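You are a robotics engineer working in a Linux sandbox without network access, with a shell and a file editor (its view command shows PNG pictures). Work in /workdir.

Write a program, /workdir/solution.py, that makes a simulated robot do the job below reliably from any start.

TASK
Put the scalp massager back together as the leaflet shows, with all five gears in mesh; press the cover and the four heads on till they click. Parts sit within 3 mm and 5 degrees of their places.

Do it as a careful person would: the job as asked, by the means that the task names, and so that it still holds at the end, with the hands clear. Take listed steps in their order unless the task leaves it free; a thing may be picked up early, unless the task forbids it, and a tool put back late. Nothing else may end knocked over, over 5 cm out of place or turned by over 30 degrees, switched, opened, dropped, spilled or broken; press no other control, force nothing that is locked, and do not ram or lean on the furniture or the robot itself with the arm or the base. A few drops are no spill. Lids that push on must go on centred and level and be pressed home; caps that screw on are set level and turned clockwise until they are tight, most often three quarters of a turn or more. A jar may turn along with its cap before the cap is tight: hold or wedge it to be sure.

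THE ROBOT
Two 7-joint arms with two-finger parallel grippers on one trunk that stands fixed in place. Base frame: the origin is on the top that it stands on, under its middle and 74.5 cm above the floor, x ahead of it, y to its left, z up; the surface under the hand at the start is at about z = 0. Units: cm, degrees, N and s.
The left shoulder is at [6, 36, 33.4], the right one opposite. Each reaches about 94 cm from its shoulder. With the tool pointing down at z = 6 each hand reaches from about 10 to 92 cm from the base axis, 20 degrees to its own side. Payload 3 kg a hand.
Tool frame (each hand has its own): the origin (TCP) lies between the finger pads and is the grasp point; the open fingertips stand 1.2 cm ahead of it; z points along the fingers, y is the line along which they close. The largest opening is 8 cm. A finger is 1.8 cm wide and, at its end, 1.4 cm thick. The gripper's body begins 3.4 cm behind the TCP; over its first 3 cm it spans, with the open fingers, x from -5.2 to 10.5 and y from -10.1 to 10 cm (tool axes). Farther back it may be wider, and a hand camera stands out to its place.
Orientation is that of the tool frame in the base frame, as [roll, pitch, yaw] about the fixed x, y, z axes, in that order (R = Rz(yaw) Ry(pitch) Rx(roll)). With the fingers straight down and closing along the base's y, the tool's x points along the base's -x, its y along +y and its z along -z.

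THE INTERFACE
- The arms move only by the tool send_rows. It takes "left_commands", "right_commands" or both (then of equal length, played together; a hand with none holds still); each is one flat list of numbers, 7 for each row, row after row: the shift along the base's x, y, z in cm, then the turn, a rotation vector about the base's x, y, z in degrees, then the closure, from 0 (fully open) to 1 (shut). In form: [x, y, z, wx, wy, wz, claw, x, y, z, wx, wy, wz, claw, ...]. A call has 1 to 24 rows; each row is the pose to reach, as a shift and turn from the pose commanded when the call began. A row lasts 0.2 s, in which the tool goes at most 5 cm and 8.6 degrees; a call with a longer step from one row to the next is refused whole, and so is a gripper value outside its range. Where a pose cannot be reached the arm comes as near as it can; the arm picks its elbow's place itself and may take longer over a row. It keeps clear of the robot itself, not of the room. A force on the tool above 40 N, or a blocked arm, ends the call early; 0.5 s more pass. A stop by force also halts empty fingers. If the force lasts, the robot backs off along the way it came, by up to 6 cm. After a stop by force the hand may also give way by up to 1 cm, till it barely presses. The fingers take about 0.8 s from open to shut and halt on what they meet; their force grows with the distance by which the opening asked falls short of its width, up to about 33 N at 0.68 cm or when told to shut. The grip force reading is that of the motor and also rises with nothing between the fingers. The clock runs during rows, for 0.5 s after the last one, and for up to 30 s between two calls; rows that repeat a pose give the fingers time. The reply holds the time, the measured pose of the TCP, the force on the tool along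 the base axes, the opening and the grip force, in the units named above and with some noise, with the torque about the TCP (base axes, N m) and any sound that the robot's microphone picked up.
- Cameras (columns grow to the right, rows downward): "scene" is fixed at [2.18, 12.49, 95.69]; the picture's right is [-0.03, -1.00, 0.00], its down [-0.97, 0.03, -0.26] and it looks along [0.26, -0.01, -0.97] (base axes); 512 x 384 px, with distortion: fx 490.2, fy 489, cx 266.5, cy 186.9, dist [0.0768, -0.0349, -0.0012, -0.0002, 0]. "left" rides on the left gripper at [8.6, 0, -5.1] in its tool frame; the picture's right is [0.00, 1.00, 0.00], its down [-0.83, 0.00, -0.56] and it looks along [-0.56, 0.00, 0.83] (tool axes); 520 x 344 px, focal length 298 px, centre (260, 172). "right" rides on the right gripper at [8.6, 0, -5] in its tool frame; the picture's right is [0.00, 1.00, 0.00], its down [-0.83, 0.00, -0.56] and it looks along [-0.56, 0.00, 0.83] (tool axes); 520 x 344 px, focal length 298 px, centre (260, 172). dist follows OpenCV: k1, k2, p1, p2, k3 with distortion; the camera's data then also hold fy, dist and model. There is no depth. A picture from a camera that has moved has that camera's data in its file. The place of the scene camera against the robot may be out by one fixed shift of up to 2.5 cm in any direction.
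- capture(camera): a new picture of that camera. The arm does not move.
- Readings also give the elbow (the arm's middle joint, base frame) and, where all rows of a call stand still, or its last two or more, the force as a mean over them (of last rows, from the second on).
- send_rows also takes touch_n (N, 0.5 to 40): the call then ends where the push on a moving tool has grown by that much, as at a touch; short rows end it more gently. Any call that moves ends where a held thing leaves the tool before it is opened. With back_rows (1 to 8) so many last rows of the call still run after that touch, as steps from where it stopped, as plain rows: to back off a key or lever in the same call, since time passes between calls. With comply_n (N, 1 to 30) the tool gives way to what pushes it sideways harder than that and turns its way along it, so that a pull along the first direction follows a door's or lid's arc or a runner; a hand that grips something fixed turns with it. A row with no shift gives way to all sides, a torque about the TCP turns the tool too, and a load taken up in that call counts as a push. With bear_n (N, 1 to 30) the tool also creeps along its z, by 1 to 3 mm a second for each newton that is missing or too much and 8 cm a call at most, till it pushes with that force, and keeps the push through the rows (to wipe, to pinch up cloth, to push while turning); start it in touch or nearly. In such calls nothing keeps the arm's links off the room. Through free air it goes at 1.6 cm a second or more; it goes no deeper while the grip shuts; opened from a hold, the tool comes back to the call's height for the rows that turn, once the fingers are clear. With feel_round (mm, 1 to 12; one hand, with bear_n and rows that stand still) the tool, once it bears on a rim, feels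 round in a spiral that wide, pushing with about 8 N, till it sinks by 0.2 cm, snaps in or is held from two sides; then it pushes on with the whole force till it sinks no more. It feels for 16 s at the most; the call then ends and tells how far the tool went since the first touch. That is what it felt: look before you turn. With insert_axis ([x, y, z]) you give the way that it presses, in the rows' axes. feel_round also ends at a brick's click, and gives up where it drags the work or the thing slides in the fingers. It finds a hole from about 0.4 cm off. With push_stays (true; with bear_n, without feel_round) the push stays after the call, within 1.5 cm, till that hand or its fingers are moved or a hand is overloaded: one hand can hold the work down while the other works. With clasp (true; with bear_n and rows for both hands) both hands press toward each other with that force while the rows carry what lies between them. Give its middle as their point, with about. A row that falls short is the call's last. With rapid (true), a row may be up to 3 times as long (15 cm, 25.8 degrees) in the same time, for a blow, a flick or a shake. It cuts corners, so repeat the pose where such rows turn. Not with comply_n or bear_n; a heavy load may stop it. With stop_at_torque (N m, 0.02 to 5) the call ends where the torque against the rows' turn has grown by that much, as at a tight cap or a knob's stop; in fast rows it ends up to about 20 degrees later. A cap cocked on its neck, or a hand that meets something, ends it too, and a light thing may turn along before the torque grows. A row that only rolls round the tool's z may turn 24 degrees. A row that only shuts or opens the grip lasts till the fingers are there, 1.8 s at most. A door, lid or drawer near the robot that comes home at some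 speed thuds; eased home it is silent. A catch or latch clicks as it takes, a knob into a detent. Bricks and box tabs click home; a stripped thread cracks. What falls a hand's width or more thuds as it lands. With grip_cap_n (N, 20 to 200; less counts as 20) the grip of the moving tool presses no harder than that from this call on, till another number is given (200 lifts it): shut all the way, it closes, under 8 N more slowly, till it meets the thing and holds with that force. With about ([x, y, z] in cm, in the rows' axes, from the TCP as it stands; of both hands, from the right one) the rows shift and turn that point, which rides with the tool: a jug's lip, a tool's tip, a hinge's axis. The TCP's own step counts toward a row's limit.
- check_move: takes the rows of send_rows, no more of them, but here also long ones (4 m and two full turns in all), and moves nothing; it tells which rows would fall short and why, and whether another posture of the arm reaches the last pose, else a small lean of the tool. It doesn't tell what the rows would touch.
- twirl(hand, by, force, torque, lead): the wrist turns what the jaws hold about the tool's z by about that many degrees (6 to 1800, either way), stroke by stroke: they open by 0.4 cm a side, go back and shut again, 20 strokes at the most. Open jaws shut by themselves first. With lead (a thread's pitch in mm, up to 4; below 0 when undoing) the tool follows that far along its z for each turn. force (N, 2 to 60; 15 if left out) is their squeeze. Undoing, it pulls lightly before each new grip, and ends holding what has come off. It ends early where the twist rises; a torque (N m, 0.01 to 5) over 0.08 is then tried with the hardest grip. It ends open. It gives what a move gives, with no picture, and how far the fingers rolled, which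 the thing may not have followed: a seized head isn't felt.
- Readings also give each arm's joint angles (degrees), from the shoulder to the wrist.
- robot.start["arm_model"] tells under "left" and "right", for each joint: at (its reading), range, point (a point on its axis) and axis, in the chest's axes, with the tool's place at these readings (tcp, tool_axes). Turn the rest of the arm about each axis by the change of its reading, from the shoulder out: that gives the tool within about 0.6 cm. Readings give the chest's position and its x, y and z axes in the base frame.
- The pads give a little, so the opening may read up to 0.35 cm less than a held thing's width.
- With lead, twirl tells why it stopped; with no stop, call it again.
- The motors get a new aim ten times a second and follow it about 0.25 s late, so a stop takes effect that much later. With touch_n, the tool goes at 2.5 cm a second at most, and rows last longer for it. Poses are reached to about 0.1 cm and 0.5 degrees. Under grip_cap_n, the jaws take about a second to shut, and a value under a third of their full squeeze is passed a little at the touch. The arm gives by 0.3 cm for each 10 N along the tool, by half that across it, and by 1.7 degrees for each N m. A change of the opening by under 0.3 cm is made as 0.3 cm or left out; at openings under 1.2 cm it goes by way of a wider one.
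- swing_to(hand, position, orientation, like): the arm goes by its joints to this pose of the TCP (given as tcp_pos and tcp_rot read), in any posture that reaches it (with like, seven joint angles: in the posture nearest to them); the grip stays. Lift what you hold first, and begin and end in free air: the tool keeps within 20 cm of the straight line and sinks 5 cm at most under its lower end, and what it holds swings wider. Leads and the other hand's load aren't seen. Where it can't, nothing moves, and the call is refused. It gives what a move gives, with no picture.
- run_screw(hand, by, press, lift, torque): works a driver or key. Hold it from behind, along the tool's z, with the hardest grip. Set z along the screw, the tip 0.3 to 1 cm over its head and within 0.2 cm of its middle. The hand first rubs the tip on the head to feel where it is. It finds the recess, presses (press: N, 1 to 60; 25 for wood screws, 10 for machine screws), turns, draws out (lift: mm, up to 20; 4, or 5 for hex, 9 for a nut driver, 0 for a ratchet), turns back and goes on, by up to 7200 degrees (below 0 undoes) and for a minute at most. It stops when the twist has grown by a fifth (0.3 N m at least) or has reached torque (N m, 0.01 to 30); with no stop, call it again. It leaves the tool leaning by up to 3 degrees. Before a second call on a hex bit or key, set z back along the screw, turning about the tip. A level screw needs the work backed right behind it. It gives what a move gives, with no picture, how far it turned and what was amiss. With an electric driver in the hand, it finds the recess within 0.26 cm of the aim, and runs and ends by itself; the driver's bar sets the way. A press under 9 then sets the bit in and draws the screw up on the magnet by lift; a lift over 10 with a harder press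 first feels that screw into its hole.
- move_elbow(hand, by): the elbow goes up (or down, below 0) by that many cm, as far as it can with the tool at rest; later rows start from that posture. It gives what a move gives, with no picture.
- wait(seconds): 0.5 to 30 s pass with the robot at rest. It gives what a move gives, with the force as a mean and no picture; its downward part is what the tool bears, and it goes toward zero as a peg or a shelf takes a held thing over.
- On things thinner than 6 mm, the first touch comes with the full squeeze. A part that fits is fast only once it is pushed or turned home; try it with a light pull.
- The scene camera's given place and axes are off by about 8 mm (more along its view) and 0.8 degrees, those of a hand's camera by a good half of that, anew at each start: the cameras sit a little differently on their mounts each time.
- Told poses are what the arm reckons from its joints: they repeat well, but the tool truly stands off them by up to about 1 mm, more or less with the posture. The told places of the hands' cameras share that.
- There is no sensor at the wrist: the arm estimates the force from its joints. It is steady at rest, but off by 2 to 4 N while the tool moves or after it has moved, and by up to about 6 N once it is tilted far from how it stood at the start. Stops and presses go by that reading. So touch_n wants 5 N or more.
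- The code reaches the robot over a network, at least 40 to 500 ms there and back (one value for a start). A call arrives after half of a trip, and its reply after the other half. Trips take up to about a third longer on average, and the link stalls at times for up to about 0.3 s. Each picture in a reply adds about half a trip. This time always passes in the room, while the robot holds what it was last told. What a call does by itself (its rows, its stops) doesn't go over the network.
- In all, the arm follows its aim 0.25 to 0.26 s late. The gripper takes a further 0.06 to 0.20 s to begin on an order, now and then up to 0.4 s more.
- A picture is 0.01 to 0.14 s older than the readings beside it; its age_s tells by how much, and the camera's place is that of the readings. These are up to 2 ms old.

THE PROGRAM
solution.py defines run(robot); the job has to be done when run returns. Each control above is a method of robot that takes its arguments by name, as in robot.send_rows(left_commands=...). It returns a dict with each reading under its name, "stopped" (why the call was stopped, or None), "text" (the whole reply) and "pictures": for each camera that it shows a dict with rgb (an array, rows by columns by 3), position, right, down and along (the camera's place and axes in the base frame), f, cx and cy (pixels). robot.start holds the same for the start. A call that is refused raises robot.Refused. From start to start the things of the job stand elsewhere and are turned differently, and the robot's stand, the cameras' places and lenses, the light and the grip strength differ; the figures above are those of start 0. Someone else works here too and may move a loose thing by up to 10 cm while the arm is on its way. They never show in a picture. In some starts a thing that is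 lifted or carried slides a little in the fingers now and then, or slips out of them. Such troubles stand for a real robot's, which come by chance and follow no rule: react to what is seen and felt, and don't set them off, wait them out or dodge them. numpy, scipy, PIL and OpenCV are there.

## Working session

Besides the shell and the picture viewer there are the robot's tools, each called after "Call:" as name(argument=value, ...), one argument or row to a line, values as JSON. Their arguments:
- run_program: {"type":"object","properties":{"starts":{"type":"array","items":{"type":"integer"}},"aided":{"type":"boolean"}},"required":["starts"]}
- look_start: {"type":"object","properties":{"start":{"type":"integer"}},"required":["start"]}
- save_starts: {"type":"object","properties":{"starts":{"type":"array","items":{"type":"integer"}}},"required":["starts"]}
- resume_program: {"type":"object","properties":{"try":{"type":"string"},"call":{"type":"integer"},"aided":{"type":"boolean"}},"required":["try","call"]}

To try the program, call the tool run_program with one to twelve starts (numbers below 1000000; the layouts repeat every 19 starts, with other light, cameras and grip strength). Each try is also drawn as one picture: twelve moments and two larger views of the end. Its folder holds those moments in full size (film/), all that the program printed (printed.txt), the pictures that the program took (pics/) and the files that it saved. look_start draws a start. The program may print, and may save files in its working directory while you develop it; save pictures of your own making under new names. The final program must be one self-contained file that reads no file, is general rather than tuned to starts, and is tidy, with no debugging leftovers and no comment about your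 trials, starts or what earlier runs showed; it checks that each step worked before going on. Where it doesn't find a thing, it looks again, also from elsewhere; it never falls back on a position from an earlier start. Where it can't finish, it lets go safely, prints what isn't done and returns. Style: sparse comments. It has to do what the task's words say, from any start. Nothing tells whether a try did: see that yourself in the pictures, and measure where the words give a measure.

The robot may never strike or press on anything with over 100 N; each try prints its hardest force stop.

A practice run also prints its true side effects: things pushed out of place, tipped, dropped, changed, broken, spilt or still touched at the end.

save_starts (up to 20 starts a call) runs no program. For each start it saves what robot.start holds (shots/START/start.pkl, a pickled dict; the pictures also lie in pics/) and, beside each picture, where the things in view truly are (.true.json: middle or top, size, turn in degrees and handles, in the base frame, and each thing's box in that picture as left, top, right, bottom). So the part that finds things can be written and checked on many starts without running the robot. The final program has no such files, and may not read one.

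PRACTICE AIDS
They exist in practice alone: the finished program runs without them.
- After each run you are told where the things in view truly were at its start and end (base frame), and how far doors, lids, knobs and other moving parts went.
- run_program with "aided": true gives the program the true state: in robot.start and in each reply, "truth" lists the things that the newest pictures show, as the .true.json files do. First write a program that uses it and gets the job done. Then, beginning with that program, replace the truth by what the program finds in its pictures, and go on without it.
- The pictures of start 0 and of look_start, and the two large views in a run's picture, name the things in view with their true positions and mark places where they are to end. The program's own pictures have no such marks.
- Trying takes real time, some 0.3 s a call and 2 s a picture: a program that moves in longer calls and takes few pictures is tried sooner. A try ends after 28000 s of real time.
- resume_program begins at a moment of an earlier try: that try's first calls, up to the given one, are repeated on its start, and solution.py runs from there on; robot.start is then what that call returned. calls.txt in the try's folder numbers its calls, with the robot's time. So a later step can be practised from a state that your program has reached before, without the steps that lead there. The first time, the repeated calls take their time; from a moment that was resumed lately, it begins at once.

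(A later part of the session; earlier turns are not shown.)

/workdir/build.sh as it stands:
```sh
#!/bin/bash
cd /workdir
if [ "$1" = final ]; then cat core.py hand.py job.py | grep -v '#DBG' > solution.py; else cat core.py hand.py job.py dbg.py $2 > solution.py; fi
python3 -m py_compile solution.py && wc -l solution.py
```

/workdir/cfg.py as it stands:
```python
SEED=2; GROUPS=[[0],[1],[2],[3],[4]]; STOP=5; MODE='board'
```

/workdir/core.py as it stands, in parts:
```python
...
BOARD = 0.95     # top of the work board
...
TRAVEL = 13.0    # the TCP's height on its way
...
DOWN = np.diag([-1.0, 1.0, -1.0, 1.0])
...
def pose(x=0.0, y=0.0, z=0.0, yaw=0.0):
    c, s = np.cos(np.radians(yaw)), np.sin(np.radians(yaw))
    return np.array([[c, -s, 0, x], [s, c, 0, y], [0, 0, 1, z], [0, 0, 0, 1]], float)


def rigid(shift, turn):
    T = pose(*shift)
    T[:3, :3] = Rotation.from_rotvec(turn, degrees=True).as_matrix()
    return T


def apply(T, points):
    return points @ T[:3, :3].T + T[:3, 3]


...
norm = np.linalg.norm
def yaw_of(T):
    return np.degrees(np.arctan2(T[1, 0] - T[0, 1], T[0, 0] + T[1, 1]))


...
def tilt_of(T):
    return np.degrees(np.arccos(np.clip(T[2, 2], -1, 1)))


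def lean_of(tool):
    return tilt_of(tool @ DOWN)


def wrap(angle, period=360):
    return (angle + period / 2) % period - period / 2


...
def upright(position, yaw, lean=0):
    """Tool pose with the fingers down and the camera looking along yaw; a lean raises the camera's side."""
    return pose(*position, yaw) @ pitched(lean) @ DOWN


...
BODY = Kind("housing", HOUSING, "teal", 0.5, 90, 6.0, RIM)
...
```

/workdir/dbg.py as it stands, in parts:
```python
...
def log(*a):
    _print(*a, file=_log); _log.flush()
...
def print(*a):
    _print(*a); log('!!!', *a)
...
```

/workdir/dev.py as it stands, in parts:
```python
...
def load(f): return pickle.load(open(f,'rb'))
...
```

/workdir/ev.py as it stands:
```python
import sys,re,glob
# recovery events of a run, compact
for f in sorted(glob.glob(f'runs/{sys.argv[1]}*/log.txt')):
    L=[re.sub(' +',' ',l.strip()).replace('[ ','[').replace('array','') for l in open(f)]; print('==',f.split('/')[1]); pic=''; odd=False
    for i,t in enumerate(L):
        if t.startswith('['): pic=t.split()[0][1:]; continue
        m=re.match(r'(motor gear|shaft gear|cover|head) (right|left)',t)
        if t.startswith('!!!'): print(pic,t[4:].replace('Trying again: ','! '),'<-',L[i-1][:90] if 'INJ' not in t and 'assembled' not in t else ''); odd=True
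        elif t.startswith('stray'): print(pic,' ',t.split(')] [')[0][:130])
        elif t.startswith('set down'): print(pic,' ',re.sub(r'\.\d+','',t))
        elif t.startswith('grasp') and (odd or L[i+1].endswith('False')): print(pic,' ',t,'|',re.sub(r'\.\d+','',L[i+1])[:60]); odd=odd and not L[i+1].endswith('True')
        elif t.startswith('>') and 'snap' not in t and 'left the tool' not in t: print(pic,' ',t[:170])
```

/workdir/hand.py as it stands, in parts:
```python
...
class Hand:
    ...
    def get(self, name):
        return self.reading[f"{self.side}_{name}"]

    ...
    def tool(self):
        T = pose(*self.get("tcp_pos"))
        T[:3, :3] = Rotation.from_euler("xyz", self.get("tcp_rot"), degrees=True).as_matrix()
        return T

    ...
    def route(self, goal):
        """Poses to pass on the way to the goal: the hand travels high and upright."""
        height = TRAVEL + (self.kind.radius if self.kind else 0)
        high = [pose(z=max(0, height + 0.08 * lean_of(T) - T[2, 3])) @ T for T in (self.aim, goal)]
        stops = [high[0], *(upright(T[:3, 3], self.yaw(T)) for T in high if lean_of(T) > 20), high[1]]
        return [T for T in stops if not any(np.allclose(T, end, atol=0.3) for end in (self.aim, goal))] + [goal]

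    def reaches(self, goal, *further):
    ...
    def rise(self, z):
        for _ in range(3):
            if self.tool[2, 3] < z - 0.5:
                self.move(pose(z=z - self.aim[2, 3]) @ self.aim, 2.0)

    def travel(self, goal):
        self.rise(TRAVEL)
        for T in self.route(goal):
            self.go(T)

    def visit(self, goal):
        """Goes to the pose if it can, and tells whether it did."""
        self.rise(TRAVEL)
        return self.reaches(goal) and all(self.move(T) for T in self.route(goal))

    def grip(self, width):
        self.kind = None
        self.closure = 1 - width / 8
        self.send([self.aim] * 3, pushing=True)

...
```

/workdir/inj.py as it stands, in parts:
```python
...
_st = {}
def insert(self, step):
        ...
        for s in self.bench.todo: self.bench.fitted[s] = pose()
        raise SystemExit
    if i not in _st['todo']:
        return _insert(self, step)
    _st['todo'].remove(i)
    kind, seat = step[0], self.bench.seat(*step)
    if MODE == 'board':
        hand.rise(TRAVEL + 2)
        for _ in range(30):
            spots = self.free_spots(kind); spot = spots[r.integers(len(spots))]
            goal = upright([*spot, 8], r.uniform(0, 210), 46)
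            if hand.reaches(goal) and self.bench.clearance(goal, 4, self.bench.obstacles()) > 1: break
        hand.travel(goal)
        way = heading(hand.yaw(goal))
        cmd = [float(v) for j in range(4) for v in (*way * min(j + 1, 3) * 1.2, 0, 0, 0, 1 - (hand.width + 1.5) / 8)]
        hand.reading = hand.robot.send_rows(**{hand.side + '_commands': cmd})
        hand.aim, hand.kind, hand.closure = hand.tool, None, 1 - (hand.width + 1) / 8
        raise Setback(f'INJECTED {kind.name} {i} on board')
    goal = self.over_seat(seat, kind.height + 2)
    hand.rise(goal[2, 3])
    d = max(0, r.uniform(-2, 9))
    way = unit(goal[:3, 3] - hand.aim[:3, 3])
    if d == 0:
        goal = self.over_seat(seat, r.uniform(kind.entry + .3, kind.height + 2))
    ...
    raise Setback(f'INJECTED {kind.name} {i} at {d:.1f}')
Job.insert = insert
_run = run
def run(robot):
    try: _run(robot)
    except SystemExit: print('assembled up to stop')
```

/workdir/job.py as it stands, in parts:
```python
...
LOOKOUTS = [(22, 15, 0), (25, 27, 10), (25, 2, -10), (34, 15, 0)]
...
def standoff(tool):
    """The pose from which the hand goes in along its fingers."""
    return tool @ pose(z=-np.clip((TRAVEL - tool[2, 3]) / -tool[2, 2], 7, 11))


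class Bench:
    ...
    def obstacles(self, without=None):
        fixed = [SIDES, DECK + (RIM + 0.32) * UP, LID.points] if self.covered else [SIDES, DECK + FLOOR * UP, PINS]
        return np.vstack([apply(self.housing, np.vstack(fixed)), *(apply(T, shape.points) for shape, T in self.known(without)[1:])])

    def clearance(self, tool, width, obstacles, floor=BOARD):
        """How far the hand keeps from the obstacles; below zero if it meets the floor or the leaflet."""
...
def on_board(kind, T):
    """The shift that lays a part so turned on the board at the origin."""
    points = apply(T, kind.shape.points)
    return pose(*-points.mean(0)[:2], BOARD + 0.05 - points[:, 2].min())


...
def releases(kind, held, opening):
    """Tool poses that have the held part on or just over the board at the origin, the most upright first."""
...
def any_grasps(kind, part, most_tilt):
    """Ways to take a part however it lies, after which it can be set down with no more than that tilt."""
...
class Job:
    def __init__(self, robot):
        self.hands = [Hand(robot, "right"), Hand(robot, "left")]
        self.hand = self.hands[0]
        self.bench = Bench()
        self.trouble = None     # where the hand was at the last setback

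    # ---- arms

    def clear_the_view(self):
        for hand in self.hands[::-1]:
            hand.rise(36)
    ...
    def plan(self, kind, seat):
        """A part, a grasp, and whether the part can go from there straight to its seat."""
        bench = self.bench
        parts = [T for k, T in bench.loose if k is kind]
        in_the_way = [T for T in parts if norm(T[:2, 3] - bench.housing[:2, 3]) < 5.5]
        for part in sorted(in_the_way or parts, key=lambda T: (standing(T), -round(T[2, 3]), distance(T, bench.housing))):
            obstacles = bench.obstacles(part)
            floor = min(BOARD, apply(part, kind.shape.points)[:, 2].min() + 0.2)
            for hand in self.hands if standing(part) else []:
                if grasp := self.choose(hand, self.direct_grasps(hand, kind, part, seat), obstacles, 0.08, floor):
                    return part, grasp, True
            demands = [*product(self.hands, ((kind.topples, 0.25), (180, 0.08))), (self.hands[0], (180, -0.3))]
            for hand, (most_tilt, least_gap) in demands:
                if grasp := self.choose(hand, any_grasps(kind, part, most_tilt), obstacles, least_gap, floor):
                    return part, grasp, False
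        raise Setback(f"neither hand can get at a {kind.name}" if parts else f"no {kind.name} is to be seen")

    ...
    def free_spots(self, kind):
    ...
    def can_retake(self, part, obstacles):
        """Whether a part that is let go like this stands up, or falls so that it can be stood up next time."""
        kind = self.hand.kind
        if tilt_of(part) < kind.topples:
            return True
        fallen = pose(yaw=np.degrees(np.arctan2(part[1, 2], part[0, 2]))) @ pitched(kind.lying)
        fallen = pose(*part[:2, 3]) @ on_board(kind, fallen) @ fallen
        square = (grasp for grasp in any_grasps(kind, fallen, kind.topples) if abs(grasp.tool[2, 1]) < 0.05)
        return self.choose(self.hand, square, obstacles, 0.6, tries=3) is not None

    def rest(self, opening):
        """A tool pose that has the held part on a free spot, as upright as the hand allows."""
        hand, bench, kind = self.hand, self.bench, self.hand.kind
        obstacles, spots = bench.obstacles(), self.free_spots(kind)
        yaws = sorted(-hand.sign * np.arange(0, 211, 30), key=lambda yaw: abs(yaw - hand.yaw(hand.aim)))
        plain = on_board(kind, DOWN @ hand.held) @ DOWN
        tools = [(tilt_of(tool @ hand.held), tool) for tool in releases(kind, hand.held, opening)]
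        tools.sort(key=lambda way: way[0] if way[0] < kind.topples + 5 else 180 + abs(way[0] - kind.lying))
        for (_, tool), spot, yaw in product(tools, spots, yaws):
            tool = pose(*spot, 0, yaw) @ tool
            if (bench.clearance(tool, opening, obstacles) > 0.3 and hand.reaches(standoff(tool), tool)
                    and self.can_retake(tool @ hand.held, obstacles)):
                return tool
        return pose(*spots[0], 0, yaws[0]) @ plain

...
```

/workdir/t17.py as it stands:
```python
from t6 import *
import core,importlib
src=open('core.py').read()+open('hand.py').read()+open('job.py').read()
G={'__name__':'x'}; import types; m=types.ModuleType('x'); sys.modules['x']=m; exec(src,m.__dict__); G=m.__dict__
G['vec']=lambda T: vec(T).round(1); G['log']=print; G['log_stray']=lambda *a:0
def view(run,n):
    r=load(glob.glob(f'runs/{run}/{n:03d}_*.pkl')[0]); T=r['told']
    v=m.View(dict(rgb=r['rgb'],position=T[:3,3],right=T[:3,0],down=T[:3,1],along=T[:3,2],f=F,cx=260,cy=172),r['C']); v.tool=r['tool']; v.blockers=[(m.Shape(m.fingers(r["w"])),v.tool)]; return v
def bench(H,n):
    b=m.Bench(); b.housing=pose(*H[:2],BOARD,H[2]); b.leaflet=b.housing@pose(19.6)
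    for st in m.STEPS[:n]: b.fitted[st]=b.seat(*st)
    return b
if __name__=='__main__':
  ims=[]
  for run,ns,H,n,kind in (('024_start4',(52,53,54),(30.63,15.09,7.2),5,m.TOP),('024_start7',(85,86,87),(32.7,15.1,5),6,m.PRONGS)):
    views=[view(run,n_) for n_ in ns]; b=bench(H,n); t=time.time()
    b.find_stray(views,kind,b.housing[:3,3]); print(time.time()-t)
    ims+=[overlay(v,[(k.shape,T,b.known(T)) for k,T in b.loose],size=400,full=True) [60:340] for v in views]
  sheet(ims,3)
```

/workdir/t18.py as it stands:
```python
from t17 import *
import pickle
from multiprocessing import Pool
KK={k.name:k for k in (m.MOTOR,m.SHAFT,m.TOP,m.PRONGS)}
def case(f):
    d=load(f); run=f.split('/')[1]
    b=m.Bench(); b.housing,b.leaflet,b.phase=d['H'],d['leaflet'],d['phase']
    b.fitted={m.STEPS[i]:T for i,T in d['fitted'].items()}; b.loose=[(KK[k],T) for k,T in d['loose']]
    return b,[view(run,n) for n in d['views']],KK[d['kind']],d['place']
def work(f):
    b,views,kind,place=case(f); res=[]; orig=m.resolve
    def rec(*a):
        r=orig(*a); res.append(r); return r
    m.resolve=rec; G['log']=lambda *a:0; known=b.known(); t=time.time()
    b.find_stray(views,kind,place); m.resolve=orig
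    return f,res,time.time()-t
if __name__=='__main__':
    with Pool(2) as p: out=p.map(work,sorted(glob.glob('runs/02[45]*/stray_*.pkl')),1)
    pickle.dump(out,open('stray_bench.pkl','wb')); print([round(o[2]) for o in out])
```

```bash
cd /workdir && tail -32 runs/026_start10/log.txt | cut -c1-260 | head -16; echo; tail -8 runs/026_start10/log.txt | cut -c1-330; echo; tail -32 runs/026_start6/log.txt | cut -c1-260 | head -12; tail -5 runs/026_start6/log.txt | cut -c1-330; echo; sed -n '120,135p' runs/026_start10/calls.txt | cut -c1-200; python3 ev.py 026_start12 | cut -c1-190
```

```text
   housing [32.33 14.58  0.95 -0.    0.    2.59] 0.97
   hover 5.5 off [ 0.02  0.1   0.   -0.1  -0.29  0.06] gap 0.13
  [27 hover t=178.5]
   held [ -0.11   0.02  -2.48   0.     0.   -44.91] 0.5 w 1.16
   housing [32.32 14.57  0.95 -0.    0.    2.6 ] 0.97
   hover 1.5 off [-0.02  0.05  0.02 -0.11 -0.25  0.8 ] gap 0.11
   down 1.02
   down 0.12
  [28 insert t=194.9]
   housing [32.4  14.61  0.95 -0.    0.    2.5 ] 0.98
   inspect [ 0.03  0.06 -0.02 -0.17  0.22  0.62] 0.53 shaft gear 0
   grasp right 31 1 gap 2.5 cost -1.92 w 1.3 yaw 98 lean 0 tier 0.08
shaft gear right [41.22 27.58  0.95 -0.   -0.   -6.24] True
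  [29 fetch t=198.3]
   found [41.19 27.54  0.95  0.   -0.   -5.35] 0.44 moved [-0.03 -0.04 -0.    0.    0.    0.89]
  [30 fetch t=202.8]

!!! Trying again: no housing is to be seen.
!!! Trying again: no housing is to be seen.
!!! Trying again: no housing is to be seen.
!!! Trying again: no housing is to be seen.
!!! Trying again: no housing is to be seen.
   > right 233.0 at [37.74 29.62 15.43] for [37.77 29.65 16.67] w 8.0 ['right hand out of reach, approached as far as the arm can: row 2 (row 2: the arm would meet the other arm; short by 0.3 cm and 0.0']
!!! Stopped: the right hand was held up on its way.
!!! Not in place: shaft gear, shaft gear, shaft gear, cover, head, head, head, head

   held [ -0.02  -0.03  -2.49  -0.    -0.   -74.21] 0.52 w 1.17
   housing [32.3  15.19  0.95 -0.   -0.    4.75] 0.97
   hover 5.5 off [-0.03 -0.07  0.01 -0.13  0.09  0.03] gap 0.14
  [53 hover t=311.6]
   held [ -0.02  -0.03  -2.49  -0.    -0.   -74.38] 0.45 w 1.17
   housing [32.32 15.2   0.95 -0.   -0.    4.74] 0.92
   hover 1.5 off [-0.06 -0.09  0.03 -0.17  0.1  -0.08] gap 0.14
   down 0.06
  [54 insert t=320.4]
   housing [32.31 15.2   0.95 -0.   -0.    4.76] 0.95
   inspect [ 0.02  0.01  0.02 -0.18  0.01 -2.43] 0.52 shaft gear 2
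   grasp right 36 1 gap 5.08 cost -1.99 w 1.3 yaw 145 lean 0 tier 0.08
!!! Trying again: no housing is to be seen.
!!! Trying again: no housing is to be seen.
   > right 351.0 at [36.52 31.21 15.48] for [36.52 31.22 16.69] w 7.98 ['right hand out of reach, approached as far as the arm can: row 2 (row 2: the arm would meet the other arm; short by 0.3 cm and 0.0']
!!! Stopped: the right hand was held up on its way.
!!! Not in place: shaft gear, cover, head, head, head, head

120 198.3 s send_rows
121 198.6 s capture
122 202.8 s send_rows
123 203.1 s capture
124 205.7 s send_rows
125 207.2 s send_rows
126 207.5 s capture
127 210.4 s send_rows
128 210.7 s check_move
129 211.0 s check_move
130 211.2 s check_move
131 214.0 s send_rows
132 216.5 s send_rows
133 218.5 s send_rows
134 220.1 s send_rows
135 221.8 s send_rows
== 026_start12
8 ! INJECTED motor gear 0 on board. <- 
9   grasp right 22 1 gap 0.82 cost -1.35 w 1.4 yaw 164 lean 0 tier 0.08 | motor gear right [32 -4 0 0. 0. -16] True
18 ! INJECTED shaft gear 1 on board. <- 
22   grasp right 36 1 gap 0.67 cost -1.32 w 1.3 yaw 55 lean 0 tier 0.08 | shaft gear right [36 26 0 0. -0. 10] True
31 ! the shaft gear slipped out of the fingers. <- > right 240.7 at [40.93 27.05 7.99] for [41. 27. 8.] w 0.0 ['stopped in row 6 (right hand)
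40   stray shaft gear [(([45.54, 25.89, 2.71, -0.44, 117.07, -18.62]), 116, np.float64(0.42)
40   grasp right 25 1 gap 2.22 cost -0.11 w 3.6 yaw -13 lean 15 tier 0.08 | shaft gear right [45 25 2 -0 117 -18] False
42   grasp right 17 2 gap 0.85 cost -0.29 w 1.3 yaw 60 lean 20 tier 0.6 | set down [29 25 2 -59 85 35] tilt 102 lean 0 yaw 60 w 3
42   set down [29 25 2 -59 85 35] tilt 102 lean 0 yaw 60 w 3
51   stray shaft gear [(([29.84, 25.85, 2.69, -70.28, 95.74, 26.24]), 117, np.float64(0.41)
51   grasp right 31 2 gap 1.91 cost -0.11 w 3.6 yaw 59 lean 22 tier 0.08 | shaft gear right [29 25 2 -70 95 26] False
53   grasp right 16 2 gap 0.83 cost -0.28 w 1.3 yaw 60 lean 20 tier 0.6 | set down [29 25 2 -56 80 37] tilt 96 lean 0 yaw 60 w 3
53   set down [29 25 2 -56 80 37] tilt 96 lean 0 yaw 60 w 3
62   stray shaft gear [(([29.8 , 26.08, 2.7 , -48.09, 112.01, 42.57]), 117, np.float64(0.37)
62   grasp right 13 2 gap 0.84 cost -0.28 w 1.3 yaw 58 lean 21 tier 0.25 | shaft gear right [29 26 2 -48 112 42] False
64   set down [45 26 3 -43 51 89] tilt 60 lean 36 yaw 90 w 1
70   grasp right 34 1 gap 2.33 cost -1.86 w 1.3 yaw 208 lean 0 tier 0.08 | shaft gear right [45 25 0 -0. -0. -17] True
79 ! the shaft gear slipped out of the fingers. <- > right 714.0 at [33.92 29.97 18.45] for [34. 30. 18.48] w 0.0 ['heard: thud', 'stopped in
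83   grasp right 35 1 gap 1.9 cost -1.94 w 1.3 yaw 54 lean 0 tier 0.08 | shaft gear right [34. 29 0 0. -0. 9] True
96 ! the shaft gear slipped out of the fingers. <- > left 830.9 at [43.69 32.69 16.23] for [41. 30. 18.48] w 0.0 ['heard: thud', 'stopped in 
100   grasp right 35 1 gap 3.52 cost -2.0 w 1.3 yaw 136 lean 0 tier 0.08 | shaft gear right [44 33 0 -0. -0. 2 ] True
112 assembled up to stop <- 
```

```bash
cd /workdir && tail -16 runs/026_start10/log.txt | cut -c1-400 | head -7; python3 - <<'E'
from PIL import Image
import glob
f=sorted(glob.glob('/workdir/runs/026_start10/film/*')); print(f[-3:]); im=Image.open(f[-1]); print(im.size); im.thumbnail((800,600)); im.save('/workdir/pics/v1.png')
E
```

```text
   found [41.22 27.48  0.95  0.   -0.   -5.32] 0.41 moved [ 0.03 -0.05 -0.    0.   -0.    0.03]
  [31 fetch t=207.2]
   held [  -0.09    0.02   -2.55   -0.     -0.   -103.06] 0.4 w 1.16
!!! Trying again: INJECTED shaft gear 2 on board.
!!! Trying again: no housing is to be seen.
!!! Trying again: no housing is to be seen.
!!! Trying again: no housing is to be seen.
['/workdir/runs/026_start10/film/09_171s.png', '/workdir/runs/026_start10/film/10_203s.png', '/workdir/runs/026_start10/film/11_233s.png']
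(640, 400)
```

View /workdir/pics/v1.png

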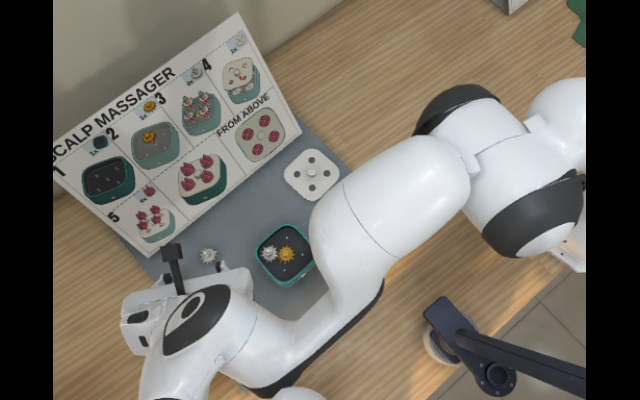

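```bash
cd /workdir && export OMP_NUM_THREADS=1 OPENBLAS_NUM_THREADS=1; ls runs/026_start12/stray*; cat > t21.py <<'E'
from t18 import *
f=sorted(glob.glob('runs/026_start12/stray_051*'))[-1]
b,views,kind,place=case(f)
for v in ([29.84, 25.85, 2.69, -70.28, 95.74, 26.24],[29.8 , 26.08, 2.7 , -48.09, 112.01, 42.57]):
    part=m.rigid(v[:3],v[3:]); obs=b.obstacles(); floor=min(BOARD,m.apply(part,kind.shape.points)[:,2].min()+.2); print('floor',floor,'az',np.degrees(np.arctan2(part[1,2],part[0,2])))
    L=[]
    for g in m.any_grasps(kind,part,kind.topples):
        yaw=m.wrap(m.yaw_of(g.tool@m.DOWN)-105)+105; gap=b.clearance(g.tool,g.width+.7,obs,floor)
        if gap>.25 and -35<yaw<230: L.append((round(g.cost-2*min(gap,.5)-.5*min(gap,2),2),g.width,round(yaw),round(m.lean_of(g.tool)),round(gap,2),round(g.tool[2,1],2)))
    print([tuple(map(float,l)) for l in sorted(L)])
E
python3 t21.py; grep -n -B3 -A3 'check_move' runs/026_start12/calls.txt | head -0; awk '{print $4}' runs/026_start12/calls.txt | uniq -c | awk '$1>4 && $2=="check_move"' | tr '\n' ' '
```

```text
runs/026_start12/stray_040_7_38.pkl
runs/026_start12/stray_051_7_49.pkl
runs/026_start12/stray_062_7_60.pkl
floor 0.95 az 57.40058531906931
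[(-0.52, 3.6, 58.0, 39.0, 2.07, -0.08), (-0.4, 3.6, 58.0, 33.0, 2.57, -0.08), (-0.28, 3.6, 59.0, 27.0, 2.26, -0.08), (-0.23, 3.6, 59.0, 27.0, 1.93, -0.08), (-0.14, 3.6, 58.0, 45.0, 1.21, -0.08), (-0.09, 3.6, 57.0, 45.0, 1.09, 0.08), (0.0, 3.6, 57.0, 39.0, 0.96, 0.08), (0.22, 3.6, 56.0, 33.0, 0.77, 0.08), (0.41, 3.6, 56.0, 33.0, 0.49, 0.08), (0.49, 3.6, 56.0, 27.0, 0.49, 0.08)]
floor 0.95 az 57.959455095208256
[(-0.5, 3.6, 59.0, 40.0, 1.97, -0.13), (-0.4, 3.6, 60.0, 34.0, 2.72, -0.13), (-0.37, 3.6, 58.0, 39.0, 1.7, 0.02), (-0.28, 1.3, 58.0, 21.0, 0.84, 0.02), (-0.27, 3.6, 60.0, 28.0, 2.83, -0.13), (-0.18, 3.6, 58.0, 39.0, 1.37, 0.02), (-0.13, 3.6, 58.0, 33.0, 1.46, 0.02), (-0.12, 3.6, 58.0, 45.0, 0.99, 0.02), (-0.11, 3.6, 59.0, 46.0, 1.14, -0.13), (-0.04, 3.6, 58.0, 45.0, 0.99, 0.02), (0.05, 3.6, 58.0, 33.0, 1.14, 0.02), (0.11, 3.6, 58.0, 27.0, 1.22, 0.02), (0.32, 3.6, 58.0, 27.0, 0.84, 0.02)]
      5 check_move       9 check_move       5 check_move      18 check_move 
```

```bash
cd /workdir && export OMP_NUM_THREADS=1 OPENBLAS_NUM_THREADS=1; python3 - <<'E'
s=open('job.py').read()
s=s.replace('''        yaws = sorted(-hand.sign * np.arange(0, 211, 30), key=lambda yaw: abs(yaw - hand.yaw(hand.aim)))
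        plain = on_board(kind, DOWN @ hand.held) @ DOWN
        tools = [(tilt_of(tool @ hand.held), tool) for tool in releases(kind, hand.held, opening)]
        tools.sort(key=lambda way: way[0] if way[0] < kind.topples + 5 else 180 + abs(way[0] - kind.lying))
''','''        plain = on_board(kind, DOWN @ hand.held) @ DOWN
        tools = [(tilt_of(tool @ hand.held), tool) for tool in releases(kind, hand.held, opening)]
        tools.sort(key=lambda way: way[0] if way[0] < kind.topples + 5 else 180 + abs(way[0] - kind.lying))
        stands = any(tilt < kind.topples for tilt, _ in tools)
        best = hand.yaw(hand.aim) if stands else -200 * hand.sign - azimuth_of(DOWN @ hand.held)
        yaws = sorted(-hand.sign * np.arange(0, 211, 30), key=lambda yaw: abs(wrap(yaw - best)))
''')
s=s.replace("pose(yaw=np.degrees(np.arctan2(part[1, 2], part[0, 2]))) @ pitched","pose(yaw=azimuth_of(part)) @ pitched")
s=s.replace('''            floor = min(BOARD, apply(part, kind.shape.points)[:, 2].min() + 0.2)
''','''            floor = min(BOARD, apply(part, kind.shape.points)[:, 2].min() + 0.2) - 0.12
''')
s=s.replace('''        hand = self.hand
        for x, y, yaw in LOOKOUTS:
            if hand.visit(upright([x, y, 28], yaw)):
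''','''        hand = self.hand
        goals = [upright([x, y, 28], yaw) for x, y, yaw in LOOKOUTS]
        hand.rise(TRAVEL)
        if not any(map(hand.reaches, goals)):
            hand.swing_to(goals[0])
        for goal in goals:
            if hand.visit(goal):
''')
open('job.py','w').write(s)
s=open('core.py').read()
s=s.replace('''def lean_of(tool):''','''def azimuth_of(T):
    return np.degrees(np.arctan2(T[1, 2], T[0, 2]))


def lean_of(tool):''')
open('core.py','w').write(s)
s=open('hand.py').read()
s=s.replace('''        stops = [high[0], *(upright(T[:3, 3], self.yaw(T)) for T in high if lean_of(T) > 20), high[1]]
''','''        stops = [upright(T[:3, 3], self.yaw(T)) if lean_of(T) > 20 else T for T in high]
''')
s=s.replace('''    def grip(self, width):''','''    def swing_to(self, goal):
        """Gets the arm out of a posture from which no straight way leads on."""
        angles = Rotation.from_matrix(goal[:3, :3]).as_euler("xyz", degrees=True)
        self.reading = self.robot.swing_to(hand=self.side, position=goal[:3, 3].tolist(), orientation=angles.tolist(),
                                           like=list(self.robot.start[f"{self.side}_joint angles"]))
        self.aim = self.tool

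    def grip(self, width):''')
open('hand.py','w').write(s)
import pickle
d=pickle.load(open('shots/0/start.pkl','rb')); print([k for k in d]); print(d['arm_model']['left'])
E
```

```text
['stopped', 'text', 'clock', 'left_tcp_pos', 'left_tcp_rot', 'left_contact_force', 'left_torque', 'left_gripper_width', 'left_grasp_force', 'left_joint angles', 'left_elbow', 'right_tcp_pos', 'right_tcp_rot', 'right_contact_force', 'right_torque', 'right_gripper_width', 'right_grasp_force', 'right_joint angles', 'right_elbow', 'chest position', 'chest axes', 'pictures', 'arm_model']
{'at': [-11.94, -15.13, 0.56, 139.83, 0.19, 55.23, -11.55], 'range': [[-164.0, 164.0], [-99.0, 99.0], [-164.0, 164.0], [6.0, 174.0], [-164.0, 164.0], [-33.0, 179.0], [-209.0, 119.0]], 'point': [[6.0, 36.0, 0.0], [6.0, 36.0, 0.0], [-2.07, 34.29, 30.51], [5.74, 35.86, 32.66], [41.28, 43.07, 17.59], [41.28, 43.07, 17.59], [49.92, 44.82, 6.9]], 'axis': [[0.0, 0.0, -1.0], [-0.2068, 0.9784, 0.0], [0.2554, 0.054, -0.9653], [-0.1976, 0.9803, 0.0026], [-0.8057, -0.1639, 0.5692], [-0.1994, 0.9799, -0.0001], [-0.0012, -0.0001, 1.0]], 'slides': [False, False, False, False, False, False, False], 'tcp': [49.93, 44.82, -3.1], 'tool_axes': [[-1.0, 0.0009, -0.0012], [0.0009, 1.0, 0.0001], [0.0012, 0.0001, -1.0]]}
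```

```bash
cd /workdir && echo "SEED=2; GROUPS=[[1],[2],[3],[4]]; STOP=5; MODE='board'" > cfg.py; cat cfg.py inj.py > x.py; ./build.sh dev x.py
```

```text
1436 solution.py
```

Call:
run_program(
  starts=[10,6,14],
)

```text
start 10: the program ran to its end; ended at 447 s after 252 calls; force stops 0; side effects: ms cover is still touched; picture: runs/027_start10/film.png
truly, at the start (base frame, cm): scalp massager middle [32.4, 14.5, 3.6], turned -87.0 degrees; motor gear middle [25.9, 25.7, 1.7], turned -80.0 degrees; shaft gear middle [33.8, 27.1, 2.7], turned -87.0 degrees; shaft gear middle [33.5, 34.6, 2.7], turned -76.0 degrees; shaft gear middle [41.3, 27.5, 2.7], turned -65.0 degrees; shaft gear middle [40.9, 34.9, 2.7], turned -54.0 degrees; gear cover middle [43.7, -1.0, 1.8], turned -83.0 degrees; massage head middle [26.1, 1.7, 2.3], turned -87.0 degrees; massage head middle [26.4, -5.3, 2.3], turned -67.0 degrees; massage head middle [33.1, 2.0, 2.3], turned -47.0 degrees; massage head middle [33.4, -5.0, 2.3], turned -27.0 degrees; leaflet middle [61.3, 15.9, 14.2], turned -87.0 degrees; work board middle [44.9, 15.1, 0.5], turned -87.0 degrees
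truly, at the end (base frame, cm): scalp massager middle [32.5, 14.5, 3.6], turned -86.0 degrees; motor gear middle [32.5, 14.5, 5.3], turned 78.0 degrees; shaft gear middle [34.7, 17.0, 6.3], turned 66.0 degrees; shaft gear middle [30.4, 12.0, 6.3], turned 5.0 degrees; shaft gear middle [30.1, 16.6, 6.3], turned -115.0 degrees; shaft gear middle [35.0, 12.4, 6.3], turned 36.0 degrees; gear cover middle [43.7, -0.9, 1.8], turned -83.0 degrees; massage head middle [26.1, 1.7, 2.3], turned -87.0 degrees; massage head middle [26.4, -5.3, 2.3], turned -67.0 degrees; massage head middle [33.1, 2.0, 2.3], turned -47.0 degrees; work board middle [44.9, 15.1, 0.5], turned -87.0 degrees; leaflet middle [61.3, 15.9, 14.2], turned -87.0 degrees
Trying again: INJECTED shaft gear 1 on board.
Trying again: INJECTED shaft gear 2 on board.
Trying again: INJECTED shaft gear 3 on board.
Trying again: INJECTED shaft gear 4 on board.
assembled up to stop

start 6: the program ran to its end; ended at 426 s after 277 calls; force stops 0; side effects: ms cover is still touched; picture: runs/027_start6/film.png
truly, at the start (base frame, cm): scalp massager middle [32.1, 15.2, 3.6], turned -84.0 degrees; motor gear middle [25.0, 26.0, 1.7], turned -77.0 degrees; shaft gear middle [32.9, 27.8, 2.7], turned -84.0 degrees; shaft gear middle [32.1, 35.3, 2.7], turned -73.0 degrees; shaft gear middle [40.3, 28.6, 2.7], turned -62.0 degrees; shaft gear middle [39.6, 36.0, 2.7], turned -51.0 degrees; gear cover middle [44.2, 0.3, 1.8], turned -80.0 degrees; massage head middle [26.5, 2.0, 2.3], turned -84.0 degrees; massage head middle [27.2, -4.9, 2.3], turned -64.0 degrees; massage head middle [33.4, 2.7, 2.3], turned -44.0 degrees; massage head middle [34.1, -4.2, 2.3], turned -24.0 degrees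; leaflet middle [60.9, 18.1, 14.2], turned -84.0 degrees; work board middle [44.6, 16.4, 0.5], turned -84.0 degrees
truly, at the end (base frame, cm): scalp massager middle [32.1, 15.2, 3.6], turned -84.0 degrees; motor gear middle [32.1, 15.2, 5.3], turned 82.0 degrees; shaft gear middle [34.1, 17.7, 6.3], turned 96.0 degrees; shaft gear middle [30.1, 12.7, 6.3], turned 66.0 degrees; shaft gear middle [29.6, 17.2, 6.3], turned 157.0 degrees; shaft gear middle [34.6, 13.1, 6.3], turned 93.0 degrees; gear cover middle [44.2, 0.3, 1.8], turned -80.0 degrees; massage head middle [26.5, 2.0, 2.3], turned -84.0 degrees; massage head middle [27.2, -4.9, 2.3], turned -64.0 degrees; massage head middle [33.4, 2.7, 2.3], turned -44.0 degrees; massage head middle [34.1, -4.2, 2.3], turned -24.0 degrees; work board middle [44.6, 16.4, 0.5], turned -84.0 degrees; leaflet middle [60.9, 18.1, 14.2], turned -84.0 degrees
Trying again: INJECTED shaft gear 1 on board.
Trying again: INJECTED shaft gear 2 on board.
Trying again: INJECTED shaft gear 3 on board.
Trying again: INJECTED shaft gear 4 on board.
assembled up to stop

start 14: the program ran to its end; ended at 440 s after 312 calls; force stops 0; side effects: ms cover is still touched; picture: runs/027_start14/film.png
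truly, at the start (base frame, cm): scalp massager middle [35.0, 14.7, 3.6], turned -89.0 degrees; motor gear middle [28.8, 26.1, 1.7], turned -82.0 degrees; shaft gear middle [36.8, 27.2, 2.7], turned -89.0 degrees; shaft gear middle [36.7, 34.7, 2.7], turned -78.0 degrees; shaft gear middle [44.3, 27.3, 2.7], turned -67.0 degrees; shaft gear middle [44.2, 34.8, 2.7], turned -56.0 degrees; gear cover middle [45.7, -1.2, 1.8], turned -85.0 degrees; massage head middle [28.1, 2.1, 2.3], turned -89.0 degrees; massage head middle [28.2, -4.9, 2.3], turned -69.0 degrees; massage head middle [35.1, 2.2, 2.3], turned -49.0 degrees; massage head middle [35.2, -4.8, 2.3], turned -29.0 degrees; leaflet middle [63.8, 15.0, 14.2], turned -89.0 degrees; work board middle [47.5, 14.8, 0.5], turned -89.0 degrees
truly, at the end (base frame, cm): scalp massager middle [35.0, 14.7, 3.6], turned -90.0 degrees; motor gear middle [35.0, 14.7, 5.3], turned 75.0 degrees; shaft gear middle [37.2, 17.0, 6.3], turned 2.0 degrees; shaft gear middle [32.7, 12.4, 6.3], turned -116.0 degrees; shaft gear middle [32.7, 17.0, 6.3], turned 3.0 degrees; shaft gear middle [37.3, 12.4, 6.3], turned -119.0 degrees; gear cover middle [45.7, -1.2, 1.8], turned -85.0 degrees; massage head middle [28.1, 2.1, 2.3], turned -89.0 degrees; massage head middle [28.2, -4.9, 2.3], turned -69.0 degrees; massage head middle [35.1, 2.2, 2.3], turned -49.0 degrees; massage head middle [35.2, -4.8, 2.3], turned -29.0 degrees; work board middle [47.5, 14.8, 0.5], turned -89.0 degrees; leaflet middle [63.8, 15.0, 14.2], turned -89.0 degrees
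Trying again: INJECTED shaft gear 1 on board.
Trying again: INJECTED shaft gear 2 on board.
Trying again: INJECTED shaft gear 3 on board.
Trying again: INJECTED shaft gear 4 on board.
Trying again: the left hand was held up on its way.
assembled up to stop
```

```bash
cd /workdir && sed -i "s/.replace('array','')/.replace('array','').replace('np.float64','')/" ev.py; python3 ev.py 027 | cut -c1-170
```

```text
== 027_start10
14 ! INJECTED shaft gear 1 on board. <- 
18   grasp right 36 1 gap 0.67 cost -1.33 w 1.3 yaw 48 lean 0 tier 0.08 | shaft gear right [36 27 0 0. -0. 3] True
27 ! INJECTED shaft gear 2 on board. <- 
31   grasp right 14 1 gap 2.5 cost -1.45 w 1.3 yaw 228 lean 0 tier 0.08 | shaft gear right [42 25 0 0. -0. -2] True
40 ! INJECTED shaft gear 3 on board. <- 
40   > right 260.2 at [33.75 29.04 9.65] for [33.74 29.04 13. ] w 7.96 ['right hand out of reach, approached as far as the arm can: row 2 (row 2: the arm would meet the o
40   > right 261.2 at [33.75 29.04 9.65] for [33.75 29.04 13. ] w 7.96 ['right hand out of reach, approached as far as the arm can: row 1 (row 1: the arm would meet the o
40   > right 262.1 at [33.76 29.04 9.65] for [33.75 29.04 13. ] w 7.96 ['right hand out of reach, approached as far as the arm can: row 1 (row 1: the arm would meet the o
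44   grasp right 18 1 gap 0.67 cost -1.33 w 1.3 yaw 51 lean 0 tier 0.08 | shaft gear right [36 26 0 -0. -0. 7] True
53 ! INJECTED shaft gear 4 on board. <- 
57   grasp right 36 1 gap 3.71 cost -1.94 w 1.3 yaw 108 lean 0 tier 0.08 | shaft gear right [39 31 0 -0. -0. 4] True
69 assembled up to stop <- 
== 027_start14
14 ! INJECTED shaft gear 1 on board. <- 
14   > right 78.5 at [35.5 28.87 12.41] for [35.47 28.89 13. ] w 8.0 ['right hand out of reach, approached as far as the arm can: row 4 (row 4: the arm would meet the oth
20   grasp right 35 1 gap 0.67 cost -1.32 w 1.3 yaw 38 lean 0 tier 0.08 | shaft gear right [38 25 0 0. 0. -6] True
29 ! INJECTED shaft gear 2 on board. <- 
29   > right 156.4 at [31.65 27.4 8.02] for [31.62 27.38 13. ] w 8.0 ['right hand out of reach, approached as far as the arm can: row 1 (row 1: the arm would meet the oth
29   > right 157.2 at [31.65 27.4 8.02] for [31.65 27.4 13. ] w 8.0 ['right hand out of reach, approached as far as the arm can: row 1 (row 1: the arm would meet the othe
29   > right 157.9 at [31.65 27.4 8.02] for [31.65 27.4 13. ] w 8.0 ['right hand out of reach, approached as far as the arm can: row 1 (row 1: the arm would meet the othe
33   grasp right 19 1 gap 0.67 cost -1.33 w 1.3 yaw 131 lean 0 tier 0.08 | shaft gear right [35 26 0 -0. -0. -2] True
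42 ! INJECTED shaft gear 3 on board. <- 
46   grasp right 33 1 gap 2.34 cost -1.7 w 1.3 yaw 194 lean 0 tier 0.08 | shaft gear right [43 26 0 0. -0. 1] True
59 ! INJECTED shaft gear 4 on board. <- 
59   > left 341.4 at [41.58 31.14 16.19] for [40.94 33.08 21.77] w 3.67 ["left hand out of reach, approached as far as the arm can: row 7 (row 7: the arm would meet the r
59 ! the left hand was held up on its way. <- > left 341.4 at [41.58 31.14 16.19] for [40.94 33.08 21.77] w 3.67 ["left hand out of reac
63   grasp right 16 1 gap 1.94 cost -1.71 w 1.3 yaw 4 lean 0 tier 0.08 | shaft gear right [45 25 0 -0. -0. -7] True
75 assembled up to stop <- 
== 027_start6
14 ! INJECTED shaft gear 1 on board. <- 
18   grasp right 35 1 gap 0.75 cost -1.33 w 1.3 yaw 28 lean 0 tier 0.08 | shaft gear right [35 29 0 0. -0. 11] True
27 ! INJECTED shaft gear 2 on board. <- 
31   grasp right 11 1 gap 2.5 cost -1.75 w 1.3 yaw 13 lean 0 tier 0.08 | shaft gear right [42 29 0 0. -0. -2] True
40 ! INJECTED shaft gear 3 on board. <- 
40   > right 254.1 at [32.02 31.17 7.98] for [32.02 31.17 13. ] w 8.01 ['right hand out of reach, approached as far as the arm can: row 1 (row 1: the arm would meet the o
40   > right 254.9 at [32.02 31.17 7.98] for [32.02 31.17 13. ] w 8.01 ['right hand out of reach, approached as far as the arm can: row 1 (row 1: the arm would meet the o
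40   > right 255.7 at [32.02 31.17 7.98] for [32.02 31.17 13. ] w 8.01 ['right hand out of reach, approached as far as the arm can: row 1 (row 1: the arm would meet the o
44   grasp right 35 1 gap 1.68 cost -1.42 w 1.3 yaw 28 lean 0 tier 0.08 | shaft gear right [36. 30 0 -0. -0. 6] True
53 ! INJECTED shaft gear 4 on board. <- 
53   > right 332.9 at [35.8 31.59 12.24] for [35.71 31.61 13. ] w 8.01 ['right hand out of reach, approached as far as the arm can: row 4 (row 4: the arm would meet the o
53   > right 333.8 at [35.79 31.6 12.22] for [35.8 31.59 13. ] w 8.01 ['right hand out of reach, approached as far as the arm can: row 1 (row 1: the arm would meet the ot
53   > right 334.6 at [35.79 31.6 12.23] for [35.79 31.6 13. ] w 8.01 ['right hand out of reach, approached as far as the arm can: row 1 (row 1: the arm would meet the ot
57   grasp right 15 1 gap 2.05 cost -1.73 w 1.3 yaw 4 lean 0 tier 0.08 | shaft gear right [41 28 0 0. -0. -11] True
69 assembled up to stop <- 
```

```bash
cd /workdir && python3 - <<'E'
s=open('inj.py').read()
a=s.index("        for _ in range(30):"); b=s.index("        hand.reading = hand.robot.send_rows(**{hand.side + '_commands': cmd})")
s=s[:a]+'''        for _ in range(30):
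            spots = self.free_spots(kind); spot = spots[r.integers(len(spots))]
            goal = upright([*spot, 7.5], -hand.sign * r.uniform(170, 230), 82)
            if hand.reaches(goal) and self.bench.clearance(goal, 4, self.bench.obstacles()) > .5: break
        hand.travel(goal)
        _st['scramble'] = True
        cmd = [float(v) for j in range(4) for v in (0, 0, 0, 0, 0, 0, 0.3)]
'''+s[b:]
s=s.replace("Job.insert = insert",'''Job.insert = insert
_rest = Job.rest
def rest(self, opening):
    hand, r = self.hand, _st.get('rng')
    if _st.pop('scramble', False) and lean_of(hand.held) > hand.kind.topples + 8:
        plain = on_board(hand.kind, DOWN @ hand.held) @ DOWN
        for _ in range(60):
            spot = np.array(self.bench.spots)[r.integers(len(self.bench.spots))] + r.uniform(-4, 4, 2)
            tool = pose(*spot, 0, -hand.sign * r.uniform(-30, 228)) @ plain
            far = all(norm(spot - T[:2, 3]) > k.radius + 3 for k, T in [(BODY, self.bench.housing), *self.bench.loose])
            if far and self.bench.clearance(tool, opening, self.bench.obstacles()) > .3 and hand.reaches(standoff(tool), tool):
                log('!!! SCRAMBLED'); return tool
    return _rest(self, opening)
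Job.rest = rest''')
open('inj.py','w').write(s)
E
echo "SEED=3; GROUPS=[[0],[1],[2],[3],[4]]; STOP=5; MODE='board'" > cfg.py; cat cfg.py inj.py > x.py; ./build.sh dev x.py
```

```text
1449 solution.py
```

Call:
run_program(
  starts=[13,8],
)

```text
start 13: the program ran to its end; ended at 1364 s after 901 calls; force stops 0; side effects: ms cover is still touched; picture: runs/028_start13/film.png
truly, at the start (base frame, cm): scalp massager middle [34.1, 14.9, 3.6], turned -88.0 degrees; motor gear middle [27.8, 26.2, 1.7], turned -81.0 degrees; shaft gear middle [35.7, 27.5, 2.7], turned -88.0 degrees; shaft gear middle [35.5, 35.0, 2.7], turned -77.0 degrees; shaft gear middle [43.2, 27.7, 2.7], turned -66.0 degrees; shaft gear middle [43.0, 35.2, 2.7], turned -55.0 degrees; gear cover middle [45.2, -0.7, 1.8], turned -84.0 degrees; massage head middle [27.6, 2.2, 2.3], turned -88.0 degrees; massage head middle [27.8, -4.8, 2.3], turned -68.0 degrees; massage head middle [34.6, 2.4, 2.3], turned -48.0 degrees; massage head middle [34.8, -4.6, 2.3], turned -28.0 degrees; leaflet middle [63.0, 15.9, 14.2], turned -88.0 degrees; work board middle [46.6, 15.3, 0.5], turned -88.0 degrees
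truly, at the end (base frame, cm): scalp massager middle [34.3, 15.0, 3.6], turned -87.0 degrees; motor gear middle [34.4, 15.1, 5.3], turned -41.0 degrees; shaft gear middle [31.9, 17.2, 6.3], turned 120.0 degrees; shaft gear middle [32.2, 12.6, 6.3], turned -121.0 degrees; shaft gear middle [36.5, 17.4, 6.3], turned -28.0 degrees; shaft gear middle [36.8, 12.9, 6.3], turned -2.0 degrees; gear cover middle [45.2, -0.7, 1.8], turned -84.0 degrees; massage head middle [27.6, 2.2, 2.3], turned -88.0 degrees; massage head middle [27.8, -4.8, 2.3], turned -68.0 degrees; massage head middle [34.6, 2.4, 2.3], turned -48.0 degrees; massage head middle [34.8, -4.6, 2.3], turned -28.0 degrees; work board middle [46.6, 15.4, 0.5], turned -88.0 degrees; leaflet middle [63.0, 15.9, 14.2], turned -88.0 degrees
Trying again: the right hand was held up on its way.
Trying again: INJECTED shaft gear 1 on board.
Trying again: the right hand was held up on its way.
Trying again: INJECTED shaft gear 3 on board.
Trying again: the left hand was held up on its way.
assembled up to stop

start 8: the program ran to its end; ended at 3012 s after 1241 calls; force stops 0; side effects: none; picture: runs/028_start8/film.png
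truly, at the start (base frame, cm): scalp massager middle [34.3, 14.3, 3.6], turned -91.0 degrees; motor gear middle [28.4, 25.9, 1.7], turned -84.0 degrees; shaft gear middle [36.4, 26.8, 2.7], turned -91.0 degrees; shaft gear middle [36.5, 34.3, 2.7], turned -80.0 degrees; shaft gear middle [43.9, 26.7, 2.7], turned -69.0 degrees; shaft gear middle [44.0, 34.2, 2.7], turned -58.0 degrees; gear cover middle [44.5, -1.8, 1.8], turned -87.0 degrees; massage head middle [27.1, 1.9, 2.3], turned -91.0 degrees; massage head middle [27.0, -5.1, 2.3], turned -71.0 degrees; massage head middle [34.1, 1.8, 2.3], turned -51.0 degrees; massage head middle [34.0, -5.2, 2.3], turned -31.0 degrees; leaflet middle [63.1, 13.9, 14.2], turned -91.0 degrees; work board middle [46.8, 14.1, 0.5], turned -91.0 degrees
truly, at the end (base frame, cm): scalp massager middle [34.2, 14.4, 3.6], turned -91.0 degrees; motor gear middle [34.2, 14.4, 5.3], turned -69.0 degrees; shaft gear middle [36.5, 16.7, 6.3], turned -158.0 degrees; shaft gear middle [36.2, 42.7, 1.8], turned 125.0 degrees; shaft gear middle [32.0, 16.8, 6.3], turned 172.0 degrees; shaft gear middle [31.9, 12.2, 6.3], turned -66.0 degrees; gear cover middle [44.5, -1.8, 1.8], turned -87.0 degrees; massage head middle [27.1, 1.9, 2.3], turned -91.0 degrees; massage head middle [27.0, -5.1, 2.3], turned -71.0 degrees; massage head middle [34.1, 1.8, 2.3], turned -51.0 degrees; massage head middle [34.0, -5.2, 2.3], turned -31.0 degrees; work board middle [46.8, 14.1, 0.5], turned -91.0 degrees
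Trying again: the right hand was held up on its way.
Trying again: the right hand was held up on its way.
Trying again: the right hand was held up on its way.
Trying again: INJECTED shaft gear 3 on board.
Trying again: the shaft gear is not where it was.
Trying again: the fingers did not close on the shaft gear.
Trying again: no shaft gear is to be seen.
Trying again: no shaft gear is to be seen.
Trying again: the shaft gear is not where it was.
Trying again: neither hand can get at a shaft gear.
Trying again: no shaft gear is to be seen.
Trying again: the fingers met something on their way to the shaft gear.
Trying again: no shaft gear is to be seen.
Trying again: no shaft gear is to be seen.
Not in place: shaft gear, cover, head, head, head, head
```

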